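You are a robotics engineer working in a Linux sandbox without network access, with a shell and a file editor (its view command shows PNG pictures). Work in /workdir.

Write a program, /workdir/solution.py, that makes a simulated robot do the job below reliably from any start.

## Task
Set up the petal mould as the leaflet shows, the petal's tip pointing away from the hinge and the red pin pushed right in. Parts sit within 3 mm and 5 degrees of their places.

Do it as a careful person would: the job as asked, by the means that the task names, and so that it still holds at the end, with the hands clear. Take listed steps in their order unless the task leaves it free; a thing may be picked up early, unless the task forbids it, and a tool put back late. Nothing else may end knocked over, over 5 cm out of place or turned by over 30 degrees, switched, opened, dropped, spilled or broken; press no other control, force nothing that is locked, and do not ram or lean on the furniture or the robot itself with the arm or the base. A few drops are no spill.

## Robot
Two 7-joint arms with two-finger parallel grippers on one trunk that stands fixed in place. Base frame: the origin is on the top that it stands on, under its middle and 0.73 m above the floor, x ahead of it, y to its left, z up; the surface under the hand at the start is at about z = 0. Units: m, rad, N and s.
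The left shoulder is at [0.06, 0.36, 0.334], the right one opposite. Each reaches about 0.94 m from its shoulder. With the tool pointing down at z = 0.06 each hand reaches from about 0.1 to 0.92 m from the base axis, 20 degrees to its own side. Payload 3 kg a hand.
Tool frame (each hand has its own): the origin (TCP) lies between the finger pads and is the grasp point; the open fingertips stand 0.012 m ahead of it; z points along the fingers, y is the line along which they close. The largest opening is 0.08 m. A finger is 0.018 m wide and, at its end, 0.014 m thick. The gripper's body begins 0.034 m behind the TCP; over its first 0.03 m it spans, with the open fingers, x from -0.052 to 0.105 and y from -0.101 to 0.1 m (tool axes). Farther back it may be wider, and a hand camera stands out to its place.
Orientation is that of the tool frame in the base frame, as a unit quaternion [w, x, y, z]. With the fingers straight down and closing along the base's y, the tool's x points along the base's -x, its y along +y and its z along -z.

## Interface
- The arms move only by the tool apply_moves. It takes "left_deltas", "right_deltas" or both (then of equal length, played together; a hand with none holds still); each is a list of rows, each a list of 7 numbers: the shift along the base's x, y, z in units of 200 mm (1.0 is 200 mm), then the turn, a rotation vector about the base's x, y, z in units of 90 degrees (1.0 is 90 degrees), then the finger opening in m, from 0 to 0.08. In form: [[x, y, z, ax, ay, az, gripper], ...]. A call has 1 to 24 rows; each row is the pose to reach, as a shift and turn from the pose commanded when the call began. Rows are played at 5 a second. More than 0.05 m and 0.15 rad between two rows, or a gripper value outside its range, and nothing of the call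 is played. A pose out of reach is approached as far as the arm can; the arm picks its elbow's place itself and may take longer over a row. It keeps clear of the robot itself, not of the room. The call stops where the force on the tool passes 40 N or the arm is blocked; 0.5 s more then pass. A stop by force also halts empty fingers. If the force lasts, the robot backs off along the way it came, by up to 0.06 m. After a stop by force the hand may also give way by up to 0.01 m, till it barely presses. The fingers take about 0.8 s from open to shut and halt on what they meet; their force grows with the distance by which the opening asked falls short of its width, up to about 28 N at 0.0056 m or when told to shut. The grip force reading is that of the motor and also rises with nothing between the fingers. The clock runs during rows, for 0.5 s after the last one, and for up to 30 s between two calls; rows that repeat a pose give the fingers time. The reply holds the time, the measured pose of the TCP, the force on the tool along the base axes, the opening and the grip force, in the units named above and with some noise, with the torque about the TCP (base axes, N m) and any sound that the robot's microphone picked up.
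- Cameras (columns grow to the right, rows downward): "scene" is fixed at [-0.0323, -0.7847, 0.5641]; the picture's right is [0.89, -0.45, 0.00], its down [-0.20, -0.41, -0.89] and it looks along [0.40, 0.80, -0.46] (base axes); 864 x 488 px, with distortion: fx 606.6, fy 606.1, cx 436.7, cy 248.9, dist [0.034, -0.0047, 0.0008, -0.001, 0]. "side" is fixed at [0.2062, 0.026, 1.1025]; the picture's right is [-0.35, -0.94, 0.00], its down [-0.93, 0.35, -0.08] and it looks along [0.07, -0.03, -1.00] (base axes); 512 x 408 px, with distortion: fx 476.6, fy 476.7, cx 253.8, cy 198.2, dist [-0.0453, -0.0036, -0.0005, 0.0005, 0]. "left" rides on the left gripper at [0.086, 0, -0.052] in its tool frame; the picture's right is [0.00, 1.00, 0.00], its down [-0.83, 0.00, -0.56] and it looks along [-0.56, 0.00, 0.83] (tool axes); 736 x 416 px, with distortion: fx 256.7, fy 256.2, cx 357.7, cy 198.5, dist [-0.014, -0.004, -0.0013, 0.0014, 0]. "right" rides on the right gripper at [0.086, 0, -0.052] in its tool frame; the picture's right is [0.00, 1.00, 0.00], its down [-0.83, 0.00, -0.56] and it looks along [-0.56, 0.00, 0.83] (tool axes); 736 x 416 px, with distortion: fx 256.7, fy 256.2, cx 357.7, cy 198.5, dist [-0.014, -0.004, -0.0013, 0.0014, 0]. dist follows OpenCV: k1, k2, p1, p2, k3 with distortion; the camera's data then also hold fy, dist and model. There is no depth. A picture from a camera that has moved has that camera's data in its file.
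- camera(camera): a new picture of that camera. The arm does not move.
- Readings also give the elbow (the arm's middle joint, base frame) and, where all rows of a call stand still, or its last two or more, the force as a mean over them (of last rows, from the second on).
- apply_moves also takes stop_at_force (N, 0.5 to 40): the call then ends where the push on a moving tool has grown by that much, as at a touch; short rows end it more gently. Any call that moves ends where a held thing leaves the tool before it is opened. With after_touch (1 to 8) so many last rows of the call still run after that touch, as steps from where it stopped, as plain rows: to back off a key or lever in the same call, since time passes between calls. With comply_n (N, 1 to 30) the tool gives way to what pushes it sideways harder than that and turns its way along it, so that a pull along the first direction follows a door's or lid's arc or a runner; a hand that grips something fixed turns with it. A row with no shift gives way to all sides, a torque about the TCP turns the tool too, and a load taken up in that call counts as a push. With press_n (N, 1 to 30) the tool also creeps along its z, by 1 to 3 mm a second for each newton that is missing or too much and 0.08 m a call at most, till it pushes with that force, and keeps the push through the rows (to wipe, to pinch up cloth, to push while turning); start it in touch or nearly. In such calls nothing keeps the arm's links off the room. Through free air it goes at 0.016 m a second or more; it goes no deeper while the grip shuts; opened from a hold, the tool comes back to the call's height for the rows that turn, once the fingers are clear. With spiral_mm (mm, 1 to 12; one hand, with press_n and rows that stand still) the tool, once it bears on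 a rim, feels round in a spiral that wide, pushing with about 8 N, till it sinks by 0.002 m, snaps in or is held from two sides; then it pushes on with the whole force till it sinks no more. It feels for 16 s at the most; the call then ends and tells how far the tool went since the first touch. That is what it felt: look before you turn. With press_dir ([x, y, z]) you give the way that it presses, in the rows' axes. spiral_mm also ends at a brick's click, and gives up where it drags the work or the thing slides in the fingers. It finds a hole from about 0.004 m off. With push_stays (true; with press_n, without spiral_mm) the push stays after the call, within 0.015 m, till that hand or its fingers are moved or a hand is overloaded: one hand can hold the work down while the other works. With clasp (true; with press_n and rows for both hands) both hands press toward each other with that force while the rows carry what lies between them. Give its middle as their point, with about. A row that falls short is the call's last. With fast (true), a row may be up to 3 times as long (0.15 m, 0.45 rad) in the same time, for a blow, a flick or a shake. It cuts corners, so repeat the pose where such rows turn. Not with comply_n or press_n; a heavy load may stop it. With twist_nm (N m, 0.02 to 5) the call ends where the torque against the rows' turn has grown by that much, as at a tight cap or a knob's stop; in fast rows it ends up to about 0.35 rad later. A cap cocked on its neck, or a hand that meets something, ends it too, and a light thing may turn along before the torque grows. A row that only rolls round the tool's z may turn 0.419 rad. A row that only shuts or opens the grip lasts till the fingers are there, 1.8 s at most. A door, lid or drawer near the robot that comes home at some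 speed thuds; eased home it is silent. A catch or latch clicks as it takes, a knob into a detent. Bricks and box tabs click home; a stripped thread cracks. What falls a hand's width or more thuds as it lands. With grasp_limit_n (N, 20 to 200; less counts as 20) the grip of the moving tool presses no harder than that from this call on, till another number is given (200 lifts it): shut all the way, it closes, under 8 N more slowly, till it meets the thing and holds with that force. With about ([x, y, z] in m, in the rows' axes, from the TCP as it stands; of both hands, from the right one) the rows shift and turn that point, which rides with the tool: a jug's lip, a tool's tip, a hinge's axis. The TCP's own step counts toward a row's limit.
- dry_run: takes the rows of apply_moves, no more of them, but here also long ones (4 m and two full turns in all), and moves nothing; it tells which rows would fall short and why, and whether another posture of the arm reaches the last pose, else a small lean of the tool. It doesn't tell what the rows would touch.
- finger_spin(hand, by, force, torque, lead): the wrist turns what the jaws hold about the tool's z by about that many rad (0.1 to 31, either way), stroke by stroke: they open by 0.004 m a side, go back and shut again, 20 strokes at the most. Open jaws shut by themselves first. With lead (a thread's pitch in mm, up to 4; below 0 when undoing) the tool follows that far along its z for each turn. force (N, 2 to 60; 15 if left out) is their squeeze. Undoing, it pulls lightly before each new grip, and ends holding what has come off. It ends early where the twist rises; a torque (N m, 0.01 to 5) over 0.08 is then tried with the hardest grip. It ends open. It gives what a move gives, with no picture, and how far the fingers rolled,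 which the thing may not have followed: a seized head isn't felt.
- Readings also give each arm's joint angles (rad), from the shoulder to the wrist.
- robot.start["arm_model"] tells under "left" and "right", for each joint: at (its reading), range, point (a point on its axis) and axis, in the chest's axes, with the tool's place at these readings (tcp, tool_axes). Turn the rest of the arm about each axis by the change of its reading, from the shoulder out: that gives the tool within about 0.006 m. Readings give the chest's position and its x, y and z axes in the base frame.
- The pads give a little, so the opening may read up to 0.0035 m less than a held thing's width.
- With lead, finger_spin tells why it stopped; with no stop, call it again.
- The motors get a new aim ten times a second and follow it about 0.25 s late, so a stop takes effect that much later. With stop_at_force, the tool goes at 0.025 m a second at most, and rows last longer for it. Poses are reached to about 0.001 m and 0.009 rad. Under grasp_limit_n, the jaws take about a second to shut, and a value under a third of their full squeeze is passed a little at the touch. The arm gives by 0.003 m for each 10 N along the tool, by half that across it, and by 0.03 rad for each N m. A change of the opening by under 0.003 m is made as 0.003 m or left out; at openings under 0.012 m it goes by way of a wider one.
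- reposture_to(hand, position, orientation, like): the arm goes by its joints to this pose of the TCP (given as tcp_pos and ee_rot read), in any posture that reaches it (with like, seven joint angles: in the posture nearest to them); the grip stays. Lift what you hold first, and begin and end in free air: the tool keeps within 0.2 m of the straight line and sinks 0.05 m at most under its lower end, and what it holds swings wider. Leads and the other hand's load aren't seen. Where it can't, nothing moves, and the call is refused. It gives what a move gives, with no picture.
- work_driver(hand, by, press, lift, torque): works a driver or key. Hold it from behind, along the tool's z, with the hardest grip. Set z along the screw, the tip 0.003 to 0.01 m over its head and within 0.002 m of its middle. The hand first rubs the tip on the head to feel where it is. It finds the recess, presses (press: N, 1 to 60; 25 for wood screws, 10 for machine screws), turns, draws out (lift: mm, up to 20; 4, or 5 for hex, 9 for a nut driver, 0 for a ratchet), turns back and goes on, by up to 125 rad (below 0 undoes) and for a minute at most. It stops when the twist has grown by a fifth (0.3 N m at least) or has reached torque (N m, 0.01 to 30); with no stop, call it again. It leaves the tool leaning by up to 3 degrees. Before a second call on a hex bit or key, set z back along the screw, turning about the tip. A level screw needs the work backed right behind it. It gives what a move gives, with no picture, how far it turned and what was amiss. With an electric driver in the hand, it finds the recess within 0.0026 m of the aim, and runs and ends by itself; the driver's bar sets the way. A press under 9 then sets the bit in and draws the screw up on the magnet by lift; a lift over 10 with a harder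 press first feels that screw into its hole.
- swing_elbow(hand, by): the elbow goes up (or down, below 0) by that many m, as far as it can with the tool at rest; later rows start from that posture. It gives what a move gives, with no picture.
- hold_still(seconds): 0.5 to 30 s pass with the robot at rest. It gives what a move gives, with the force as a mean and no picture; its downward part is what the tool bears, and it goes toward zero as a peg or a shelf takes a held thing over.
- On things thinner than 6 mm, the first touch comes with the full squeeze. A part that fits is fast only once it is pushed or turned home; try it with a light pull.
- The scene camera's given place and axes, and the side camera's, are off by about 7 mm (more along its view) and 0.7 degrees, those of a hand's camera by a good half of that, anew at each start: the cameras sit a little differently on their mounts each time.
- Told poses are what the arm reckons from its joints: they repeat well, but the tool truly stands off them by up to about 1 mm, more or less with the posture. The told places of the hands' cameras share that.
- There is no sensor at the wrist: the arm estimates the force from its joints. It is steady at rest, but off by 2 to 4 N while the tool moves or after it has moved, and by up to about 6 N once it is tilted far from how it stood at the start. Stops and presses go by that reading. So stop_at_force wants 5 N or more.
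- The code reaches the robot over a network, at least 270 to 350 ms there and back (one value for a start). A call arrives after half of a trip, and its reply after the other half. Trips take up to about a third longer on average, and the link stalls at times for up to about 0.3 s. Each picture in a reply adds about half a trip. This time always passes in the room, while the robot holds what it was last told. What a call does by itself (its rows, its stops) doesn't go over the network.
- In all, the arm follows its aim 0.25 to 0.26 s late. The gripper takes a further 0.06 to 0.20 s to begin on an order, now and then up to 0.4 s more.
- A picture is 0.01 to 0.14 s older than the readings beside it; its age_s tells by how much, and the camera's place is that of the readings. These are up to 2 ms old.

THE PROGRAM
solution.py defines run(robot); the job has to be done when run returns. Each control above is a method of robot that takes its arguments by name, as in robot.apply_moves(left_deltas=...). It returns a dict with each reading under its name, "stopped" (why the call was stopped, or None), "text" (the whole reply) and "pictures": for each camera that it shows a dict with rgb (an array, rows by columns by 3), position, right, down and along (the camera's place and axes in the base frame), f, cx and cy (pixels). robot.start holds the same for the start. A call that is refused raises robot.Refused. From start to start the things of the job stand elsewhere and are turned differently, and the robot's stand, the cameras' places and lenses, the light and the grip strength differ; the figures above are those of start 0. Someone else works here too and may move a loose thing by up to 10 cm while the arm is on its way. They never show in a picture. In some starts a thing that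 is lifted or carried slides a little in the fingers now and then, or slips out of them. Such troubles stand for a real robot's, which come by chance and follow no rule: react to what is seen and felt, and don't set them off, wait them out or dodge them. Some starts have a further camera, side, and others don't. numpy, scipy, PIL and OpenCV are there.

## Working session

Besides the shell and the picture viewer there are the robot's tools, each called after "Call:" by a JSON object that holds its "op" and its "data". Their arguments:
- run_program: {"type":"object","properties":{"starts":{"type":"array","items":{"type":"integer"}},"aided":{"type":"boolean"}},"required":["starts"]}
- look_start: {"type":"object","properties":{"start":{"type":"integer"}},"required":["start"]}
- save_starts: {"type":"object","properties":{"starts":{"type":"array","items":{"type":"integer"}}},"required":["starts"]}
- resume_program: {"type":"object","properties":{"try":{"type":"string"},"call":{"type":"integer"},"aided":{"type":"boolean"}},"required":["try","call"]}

Start 0 reads:
clock: 0.0
left_tcp_pos: [0.5787, 0.3219, 0.3498]
left_ee_rot: [0.0, 0.0, 1.0, 0.0]
left_force: [0.0, 0.0, 0.0]
left_ft_torque: [0.0, 0.0, 0.0]
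left_gripper_width: 0.08
left_grip_force: 0.0
left_joint angles: [0.035, -0.094, 0.037, 2.133, 0.003, 1.103, 0.07]
left_elbow: [0.1121, 0.355, 0.6561]
right_tcp_pos: [0.6184, -0.1227, 0.3227]
right_ee_rot: [0.0, 0.0, 1.0, 0.0]
right_force: [0.0, 0.0, 0.0]
right_ft_torque: [0.0, 0.0, 0.0]
right_gripper_width: 0.08
right_grip_force: 0.1
right_joint angles: [0.307, 0.185, 0.101, 1.855, -0.019, 1.101, 0.415]
right_elbow: [0.1899, -0.3102, 0.63]
chest position: [0.0, 0.0001, 0.334]
chest axes: [[1.0, 0.0, 0.0], [0.0, 1.0, 0.0], [0.0, 0.0, 1.0]]
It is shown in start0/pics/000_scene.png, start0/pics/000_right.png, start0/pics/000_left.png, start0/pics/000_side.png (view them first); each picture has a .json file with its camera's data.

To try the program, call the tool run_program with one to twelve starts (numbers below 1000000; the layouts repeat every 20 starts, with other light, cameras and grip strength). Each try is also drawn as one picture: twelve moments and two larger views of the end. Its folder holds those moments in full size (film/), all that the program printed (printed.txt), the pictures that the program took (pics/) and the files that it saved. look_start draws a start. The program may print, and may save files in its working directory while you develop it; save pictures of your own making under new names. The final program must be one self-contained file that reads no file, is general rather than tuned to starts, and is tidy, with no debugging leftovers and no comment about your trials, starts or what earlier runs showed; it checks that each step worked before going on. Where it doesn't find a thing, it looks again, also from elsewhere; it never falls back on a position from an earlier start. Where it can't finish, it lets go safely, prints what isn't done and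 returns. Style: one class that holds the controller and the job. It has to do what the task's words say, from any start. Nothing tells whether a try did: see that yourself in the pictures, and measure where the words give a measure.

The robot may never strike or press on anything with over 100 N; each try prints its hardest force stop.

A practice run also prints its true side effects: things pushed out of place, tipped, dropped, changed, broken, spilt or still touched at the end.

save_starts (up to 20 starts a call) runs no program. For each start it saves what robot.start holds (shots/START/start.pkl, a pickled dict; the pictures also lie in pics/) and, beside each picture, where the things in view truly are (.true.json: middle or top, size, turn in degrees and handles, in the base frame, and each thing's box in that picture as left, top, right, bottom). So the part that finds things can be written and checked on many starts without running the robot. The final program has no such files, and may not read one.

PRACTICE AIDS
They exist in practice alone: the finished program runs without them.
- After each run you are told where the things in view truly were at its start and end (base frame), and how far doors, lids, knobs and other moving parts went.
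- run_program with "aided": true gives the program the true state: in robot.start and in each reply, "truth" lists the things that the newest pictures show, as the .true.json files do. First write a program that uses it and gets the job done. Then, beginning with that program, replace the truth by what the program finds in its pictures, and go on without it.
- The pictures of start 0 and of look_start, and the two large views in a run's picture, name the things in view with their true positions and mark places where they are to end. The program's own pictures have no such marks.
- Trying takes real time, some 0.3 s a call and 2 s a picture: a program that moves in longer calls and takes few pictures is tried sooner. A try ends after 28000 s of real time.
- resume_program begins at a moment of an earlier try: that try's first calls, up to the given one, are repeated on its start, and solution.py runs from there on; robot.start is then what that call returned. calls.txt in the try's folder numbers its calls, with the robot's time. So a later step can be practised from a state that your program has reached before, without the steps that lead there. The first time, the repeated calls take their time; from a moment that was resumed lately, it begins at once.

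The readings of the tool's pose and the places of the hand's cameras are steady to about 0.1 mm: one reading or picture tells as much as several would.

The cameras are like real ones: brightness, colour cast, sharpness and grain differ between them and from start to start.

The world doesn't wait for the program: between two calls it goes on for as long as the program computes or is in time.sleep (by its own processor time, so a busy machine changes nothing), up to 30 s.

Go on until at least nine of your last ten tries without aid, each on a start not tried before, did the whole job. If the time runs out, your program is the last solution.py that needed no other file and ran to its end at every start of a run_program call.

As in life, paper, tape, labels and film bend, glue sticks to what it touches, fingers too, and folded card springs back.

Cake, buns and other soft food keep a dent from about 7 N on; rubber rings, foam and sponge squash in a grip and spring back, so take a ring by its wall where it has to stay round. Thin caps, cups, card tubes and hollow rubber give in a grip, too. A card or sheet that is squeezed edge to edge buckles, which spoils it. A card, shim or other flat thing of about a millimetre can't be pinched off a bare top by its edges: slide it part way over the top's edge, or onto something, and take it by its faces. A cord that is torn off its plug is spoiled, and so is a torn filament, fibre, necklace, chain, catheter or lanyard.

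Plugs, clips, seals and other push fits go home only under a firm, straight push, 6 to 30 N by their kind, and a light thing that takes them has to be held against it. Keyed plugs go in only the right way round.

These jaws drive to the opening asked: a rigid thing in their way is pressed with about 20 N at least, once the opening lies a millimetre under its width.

```bash
cd /workdir; ls -laR . | head -50; cat start0/pics/*.json; nproc; free -g; python3 -c "import sys, cv2, scipy, numpy; print(sys.version, cv2.__version__, scipy.__version__, numpy.__version__)"; pip list 2>/dev/null
```

```text
.:
total 16
drwxr-xr-x  4 agent agent 4096 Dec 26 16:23 .
drwxr-xr-x 22 root  root  4096 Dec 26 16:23 ..
drwxr-xr-x  2 agent agent 4096 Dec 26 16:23 pics
drwxr-xr-x  3 agent agent 4096 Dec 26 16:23 start0

./pics:
total 8
drwxr-xr-x 2 agent agent 4096 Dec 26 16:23 .
drwxr-xr-x 4 agent agent 4096 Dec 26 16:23 ..

./start0:
total 12
drwxr-xr-x 3 agent agent 4096 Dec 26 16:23 .
drwxr-xr-x 4 agent agent 4096 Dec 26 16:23 ..
drwxr-xr-x 2 agent agent 4096 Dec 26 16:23 pics

./start0/pics:
total 1652
drwxr-xr-x 2 agent agent   4096 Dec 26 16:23 .
drwxr-xr-x 3 agent agent   4096 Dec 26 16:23 ..
-rw-r--r-- 1 agent agent    273 Jan  1  1970 000_left.json
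-rw-r--r-- 1 agent agent 332374 Jan  1  1970 000_left.png
-rw-r--r-- 1 agent agent    273 Jan  1  1970 000_right.json
-rw-r--r-- 1 agent agent 432011 Jan  1  1970 000_right.png
-rw-r--r-- 1 agent agent    276 Jan  1  1970 000_scene.json
-rw-r--r-- 1 agent agent 543531 Jan  1  1970 000_scene.png
-rw-r--r-- 1 agent agent    277 Jan  1  1970 000_side.json
-rw-r--r-- 1 agent agent 350110 Jan  1  1970 000_side.png
{"position": [0.4913, 0.3221, 0.4007], "right": [-0.0002, 1.0, 0.0009], "down": [0.8269, -0.0004, 0.5623], "along": [0.5623, 0.0008, -0.827], "f": 256.7, "cx": 357.7, "cy": 198.5, "fy": 256.2, "dist": [-0.014, -0.004, -0.0013, 0.0014, 0], "model": "radial", "age_s": 0.028}{"position": [0.5313, -0.1229, 0.3752], "right": [0.0006, 1.0, 0.0016], "down": [0.8265, -0.0014, 0.5629], "along": [0.5629, 0.001, -0.8265], "f": 256.7, "cx": 357.7, "cy": 198.5, "fy": 256.2, "dist": [-0.014, -0.004, -0.0013, 0.0014, 0], "model": "radial", "age_s": 0.027}{"position": [-0.0323, -0.7847, 0.5641], "right": [0.8941, -0.4479, 0.0], "down": [-0.2049, -0.409, -0.8892], "along": [0.3983, 0.7951, -0.4575], "f": 606.6, "cx": 436.7, "cy": 248.9, "fy": 606.1, "dist": [0.034, -0.0047, 0.0008, -0.001, 0], "model": "radial", "age_s": 0.034}{"position": [0.2062, 0.026, 1.1025], "right": [-0.3534, -0.9355, 0.0], "down": [-0.9327, 0.3524, -0.0763], "along": [0.0713, -0.027, -0.9971], "f": 476.6, "cx": 253.8, "cy": 198.2, "fy": 476.7, "dist": [-0.0453, -0.0036, -0.0005, 0.0005, 0], "model": "radial", "age_s": 0.035}2
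               total        used        free      shared  buff/cache   available
Mem:               3           0           3           0           0           3
Swap:              0           0           0
3.13.15 (main, Aug  5 2026, 12:25:43) [GCC 15.3.0] 4.12.0 1.16.1 2.3.5
```

View /workdir/start0/pics/000_scene.png

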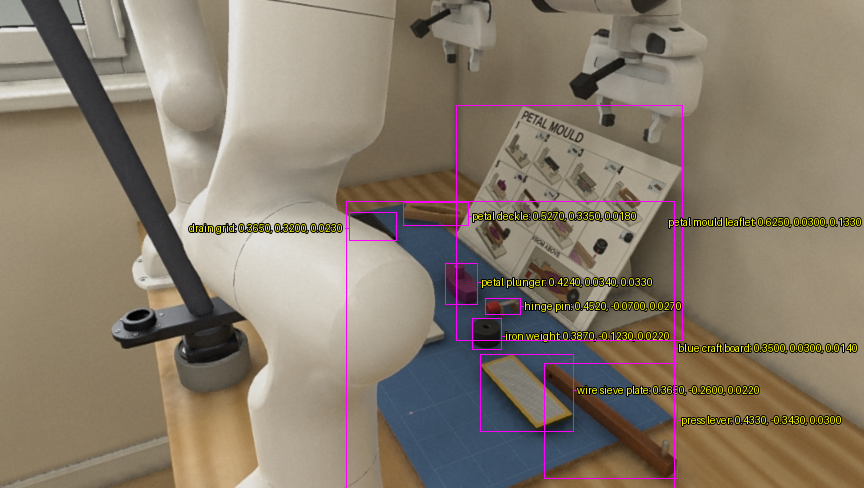

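View /workdir/start0/pics/000_right.png

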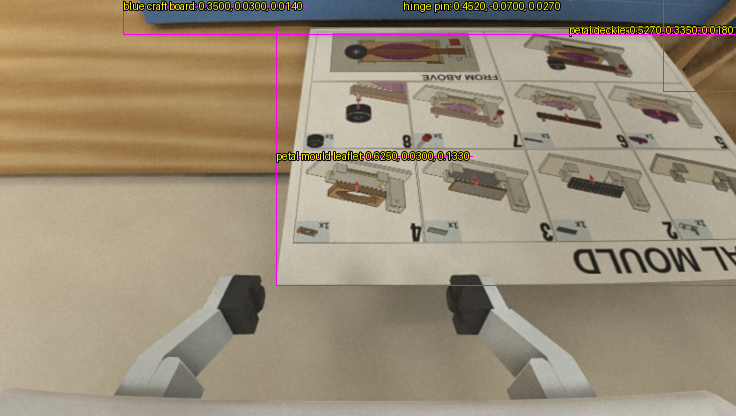

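View /workdir/start0/pics/000_left.png

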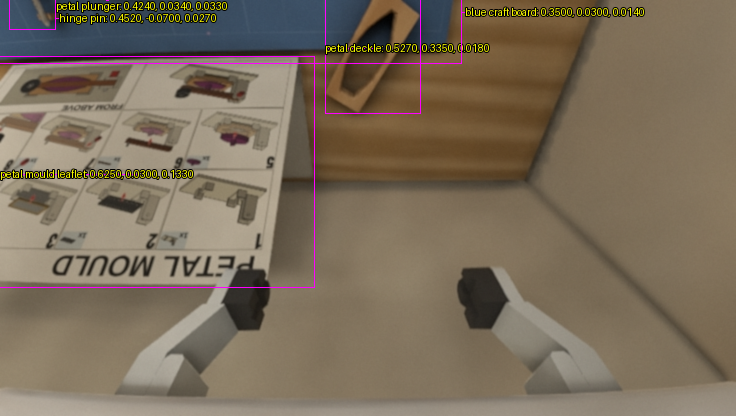

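View /workdir/start0/pics/000_side.png

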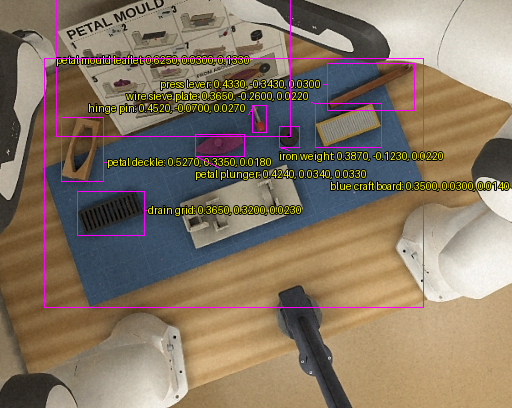

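Call:
{"op": "save_starts", "data": {"starts": [0,1,2,3,4,5,6,7,8,9,10,11,12,13,14,15,16,17,18,19]}}

```text
shots/0: start.pkl, pics/000_scene.true.json, pics/000_right.true.json, pics/000_left.true.json, pics/000_side.true.json
shots/1: start.pkl, pics/000_scene.true.json, pics/000_right.true.json, pics/000_left.true.json, pics/000_side.true.json
shots/2: start.pkl, pics/000_scene.true.json, pics/000_right.true.json, pics/000_left.true.json, pics/000_side.true.json
shots/3: start.pkl, pics/000_scene.true.json, pics/000_right.true.json, pics/000_left.true.json, pics/000_side.true.json
shots/4: start.pkl, pics/000_scene.true.json, pics/000_right.true.json, pics/000_left.true.json, pics/000_side.true.json
shots/5: start.pkl, pics/000_scene.true.json, pics/000_right.true.json, pics/000_left.true.json, pics/000_side.true.json
shots/6: start.pkl, pics/000_scene.true.json, pics/000_right.true.json, pics/000_left.true.json, pics/000_side.true.json
shots/7: start.pkl, pics/000_scene.true.json, pics/000_right.true.json, pics/000_left.true.json, pics/000_side.true.json
shots/8: start.pkl, pics/000_scene.true.json, pics/000_right.true.json, pics/000_left.true.json, pics/000_side.true.json
shots/9: start.pkl, pics/000_scene.true.json, pics/000_right.true.json, pics/000_left.true.json, pics/000_side.true.json
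shots/10: start.pkl, pics/000_scene.true.json, pics/000_right.true.json, pics/000_left.true.json, pics/000_side.true.json
shots/11: start.pkl, pics/000_scene.true.json, pics/000_right.true.json, pics/000_left.true.json, pics/000_side.true.json
shots/12: start.pkl, pics/000_scene.true.json, pics/000_right.true.json, pics/000_left.true.json, pics/000_side.true.json
shots/13: start.pkl, pics/000_scene.true.json, pics/000_right.true.json, pics/000_left.true.json, pics/000_side.true.json
shots/14: start.pkl, pics/000_scene.true.json, pics/000_right.true.json, pics/000_left.true.json, pics/000_side.true.json
shots/15: start.pkl, pics/000_scene.true.json, pics/000_right.true.json, pics/000_left.true.json, pics/000_side.true.json
shots/16: start.pkl, pics/000_scene.true.json, pics/000_right.true.json, pics/000_left.true.json, pics/000_side.true.json
shots/17: start.pkl, pics/000_scene.true.json, pics/000_right.true.json, pics/000_left.true.json, pics/000_side.true.json
shots/18: start.pkl, pics/000_scene.true.json, pics/000_right.true.json, pics/000_left.true.json, pics/000_side.true.json
shots/19: start.pkl, pics/000_scene.true.json, pics/000_right.true.json, pics/000_left.true.json, pics/000_side.true.json
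```

```bash
cd /workdir; ls shots/0 shots/0/pics; cat shots/0/pics/000_side.true.json; echo; python3 -c "
import pickle
s=pickle.load(open('shots/0/start.pkl','rb'))
for k,v in s.items():
    if k!='pictures': print(k, repr(v))
for k,v in s['pictures'].items():
    print(k,{a:(b if a!='rgb' else (b.shape,b.dtype)) for a,b in v.items()})
"
```

```text
shots/0:
pics
start.pkl

shots/0/pics:
000_left.json
000_left.png
000_left.true.json
000_right.json
000_right.png
000_right.true.json
000_scene.json
000_scene.png
000_scene.true.json
000_side.json
000_side.png
000_side.true.json
{"time_s": 0.0, "things": [{"name": "drain grid", "centre": [0.365, 0.32, 0.023], "size": [0.14, 0.056, 0.008], "yaw": -90.0, "tilt": 0, "foot_top_z": [0.019, 0.027], "box": [77, 191, 144, 235]}, {"name": "wire sieve plate", "centre": [0.365, -0.26, 0.022], "size": [0.14, 0.056, 0.006], "yaw": -90.0, "tilt": 0, "foot_top_z": [0.019, 0.025], "box": [315, 103, 381, 147]}, {"name": "petal deckle", "centre": [0.527, 0.335, 0.018], "size": [0.14, 0.056, 0.02], "yaw": 148.0, "tilt": 6, "foot_top_z": [0.0, 0.037], "box": [61, 117, 103, 181]}, {"name": "petal plunger", "centre": [0.424, 0.034, 0.033], "size": [0.11, 0.043, 0.048], "yaw": 84.0, "tilt": 0, "foot_top_z": [0.009, 0.057], "box": [195, 134, 244, 156]}, {"name": "press lever", "centre": [0.433, -0.343, 0.03], "size": [0.212, 0.016, 0.042], "yaw": -84.0, "tilt": 0, "foot_top_z": [0.009, 0.051], "box": [327, 63, 414, 110]}, {"name": "hinge pin", "centre": [0.452, -0.07, 0.027], "size": [0.018, 0.018, 0.064], "yaw": -90.0, "tilt": 90, "foot_top_z": [0.018, 0.036], "box": [252, 105, 266, 132]}, {"name": "iron weight", "centre": [0.387, -0.123, 0.022], "size": [0.044, 0.044, 0.026], "yaw": 161.0, "tilt": 0, "foot_top_z": [0.009, 0.035], "box": [279, 126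, 299, 147]}, {"name": "petal mould leaflet", "centre": [0.625, 0.03, 0.133], "size": [0.42, 0.193, 0.265], "yaw": -90.0, "tilt": 0, "foot_top_z": [0.0, 0.265], "box": [56, -18, 290, 136]}, {"name": "blue craft board", "centre": [0.35, 0.03, 0.014], "size": [0.82, 0.34, 0.027], "yaw": -90.0, "tilt": 0, "foot_top_z": [0.0, 0.027], "box": [44, 58, 423, 307]}]}
stopped None
text 'clock: 0.0\nleft_tcp_pos: [0.5787, 0.3219, 0.3498]\nleft_ee_rot: [0.0, 0.0, 1.0, 0.0]\nleft_force: [0.0, 0.0, 0.0]\nleft_ft_torque: [0.0, 0.0, 0.0]\nleft_gripper_width: 0.08\nleft_grip_force: 0.0\nleft_joint angles: [0.035, -0.094, 0.037, 2.133, 0.003, 1.103, 0.07]\nleft_elbow: [0.1121, 0.355, 0.6561]\nright_tcp_pos: [0.6184, -0.1227, 0.3227]\nright_ee_rot: [0.0, 0.0, 1.0, 0.0]\nright_force: [0.0, 0.0, 0.0]\nright_ft_torque: [0.0, 0.0, 0.0]\nright_gripper_width: 0.08\nright_grip_force: 0.1\nright_joint angles: [0.307, 0.185, 0.101, 1.855, -0.019, 1.101, 0.415]\nright_elbow: [0.1899, -0.3102, 0.63]\nchest position: [0.0, 0.0001, 0.334]\nchest axes: [[1.0, 0.0, 0.0], [0.0, 1.0, 0.0], [0.0, 0.0, 1.0]]'
clock 0.0
left_tcp_pos [0.5787, 0.3219, 0.3498]
left_ee_rot [0.0, 0.0, 1.0, 0.0]
left_force [0.0, 0.0, 0.0]
left_ft_torque [0.0, 0.0, 0.0]
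left_gripper_width 0.08
left_grip_force 0.0
left_joint angles [0.035, -0.094, 0.037, 2.133, 0.003, 1.103, 0.07]
left_elbow [0.1121, 0.355, 0.6561]
right_tcp_pos [0.6184, -0.1227, 0.3227]
right_ee_rot [0.0, 0.0, 1.0, 0.0]
right_force [0.0, 0.0, 0.0]
right_ft_torque [0.0, 0.0, 0.0]
right_gripper_width 0.08
right_grip_force 0.1
right_joint angles [0.307, 0.185, 0.101, 1.855, -0.019, 1.101, 0.415]
right_elbow [0.1899, -0.3102, 0.63]
chest position [0.0, 0.0001, 0.334]
chest axes [[1.0, 0.0, 0.0], [0.0, 1.0, 0.0], [0.0, 0.0, 1.0]]
arm_model {'left': {'at': [0.03526, -0.09477, 0.03683, 2.13332, 0.00401, 1.10322, 0.07034], 'range': [[-2.86234, 2.86234], [-1.72788, 1.72788], [-2.86234, 2.86234], [0.10472, 3.03687], [-2.86234, 2.86234], [-0.57596, 3.12414], [-3.64774, 2.07694]], 'point': [[0.06, 0.36, 0.0], [0.06, 0.36, 0.0], [0.0301, 0.3611, 0.3146], [0.112, 0.3551, 0.3224], [0.491, 0.3281, 0.2229], [0.491, 0.3281, 0.2229], [0.5788, 0.322, 0.1159]], 'axis': [[0.0, 0.0, -1.0], [0.0353, 0.9994, 0.0], [0.0946, -0.0033, -0.9955], [0.0719, 0.9974, 0.0035], [-0.8904, 0.0626, 0.4509], [0.0702, 0.9975, 0.0], [0.0002, 0.0, 1.0]], 'slides': [False, False, False, False, False, False, False], 'tcp': [0.5787, 0.322, 0.0159], 'tool_axes': [[-1.0, -0.0002, 0.0002], [-0.0002, 1.0, 0.0], [-0.0002, 0.0, -1.0]]}, 'right': {'at': [0.30788, 0.18448, 0.10071, 1.85581, -0.02007, 1.10148, 0.41626], 'range': [[-2.86234, 2.86234], [-1.72788, 1.72788], [-2.86234, 2.86234], [0.10472, 3.03687], [-2.86234, 2.86234], [-0.57596, 3.12414], [-3.64774, 2.07694]], 'point': [[0.06, -0.36, 0.0], [0.06, -0.36, 0.0], [0.1153, -0.3424, 0.3107], [0.1896, -0.3101, 0.2956], [0.5378, -0.1581, 0.1958], [0.5378, -0.1581, 0.1958], [0.6183, -0.1224, 0.0888]], 'axis': [[0.0, 0.0, 1.0], [-0.303, 0.953, 0.0], [0.1749, 0.0556, 0.983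], [-0.3956, 0.9182, 0.0185], [0.816, 0.3607, -0.4517], [-0.404, 0.9148, 0.0006], [0.0004, 0.0008, -1.0]], 'slides': [False, False, False, False, False, False, False], 'tcp': [0.6184, -0.1224, -0.0112], 'tool_axes': [[-1.0, 0.0003, -0.0004], [0.0003, 1.0, 0.0008], [0.0004, 0.0008, -1.0]]}}
scene {'position': array([-0.0323, -0.7847,  0.5641]), 'right': array([ 0.8941, -0.4479,  0.    ]), 'down': array([-0.2049, -0.409 , -0.8892]), 'along': array([ 0.3983,  0.7951, -0.4575]), 'f': 606.6, 'cx': 436.7, 'cy': 248.9, 'fy': 606.1, 'dist': array([ 0.034 , -0.0047,  0.0008, -0.001 ,  0.    ]), 'model': 'radial', 'age_s': 0.034, 'rgb': ((488, 864, 3), dtype('uint8'))}
right {'position': array([ 0.5313, -0.1229,  0.3752]), 'right': array([6.0e-04, 1.0e+00, 1.6e-03]), 'down': array([ 0.8265, -0.0014,  0.5629]), 'along': array([ 0.5629,  0.001 , -0.8265]), 'f': 256.7, 'cx': 357.7, 'cy': 198.5, 'fy': 256.2, 'dist': array([-0.014 , -0.004 , -0.0013,  0.0014,  0.    ]), 'model': 'radial', 'age_s': 0.027, 'rgb': ((416, 736, 3), dtype('uint8'))}
left {'position': array([0.4913, 0.3221, 0.4007]), 'right': array([-2.e-04,  1.e+00,  9.e-04]), 'down': array([ 8.269e-01, -4.000e-04,  5.623e-01]), 'along': array([ 5.623e-01,  8.000e-04, -8.270e-01]), 'f': 256.7, 'cx': 357.7, 'cy': 198.5, 'fy': 256.2, 'dist': array([-0.014 , -0.004 , -0.0013,  0.0014,  0.    ]), 'model': 'radial', 'age_s': 0.028, 'rgb': ((416, 736, 3), dtype('uint8'))}
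side {'position': array([0.2062, 0.026 , 1.1025]), 'right': array([-0.3534, -0.9355,  0.    ]), 'down': array([-0.9327,  0.3524, -0.0763]), 'along': array([ 0.0713, -0.027 , -0.9971]), 'f': 476.6, 'cx': 253.8, 'cy': 198.2, 'fy': 476.7, 'dist': array([-0.0453, -0.0036, -0.0005,  0.0005,  0.    ]), 'model': 'radial', 'age_s': 0.035, 'rgb': ((408, 512, 3), dtype('uint8'))}
```

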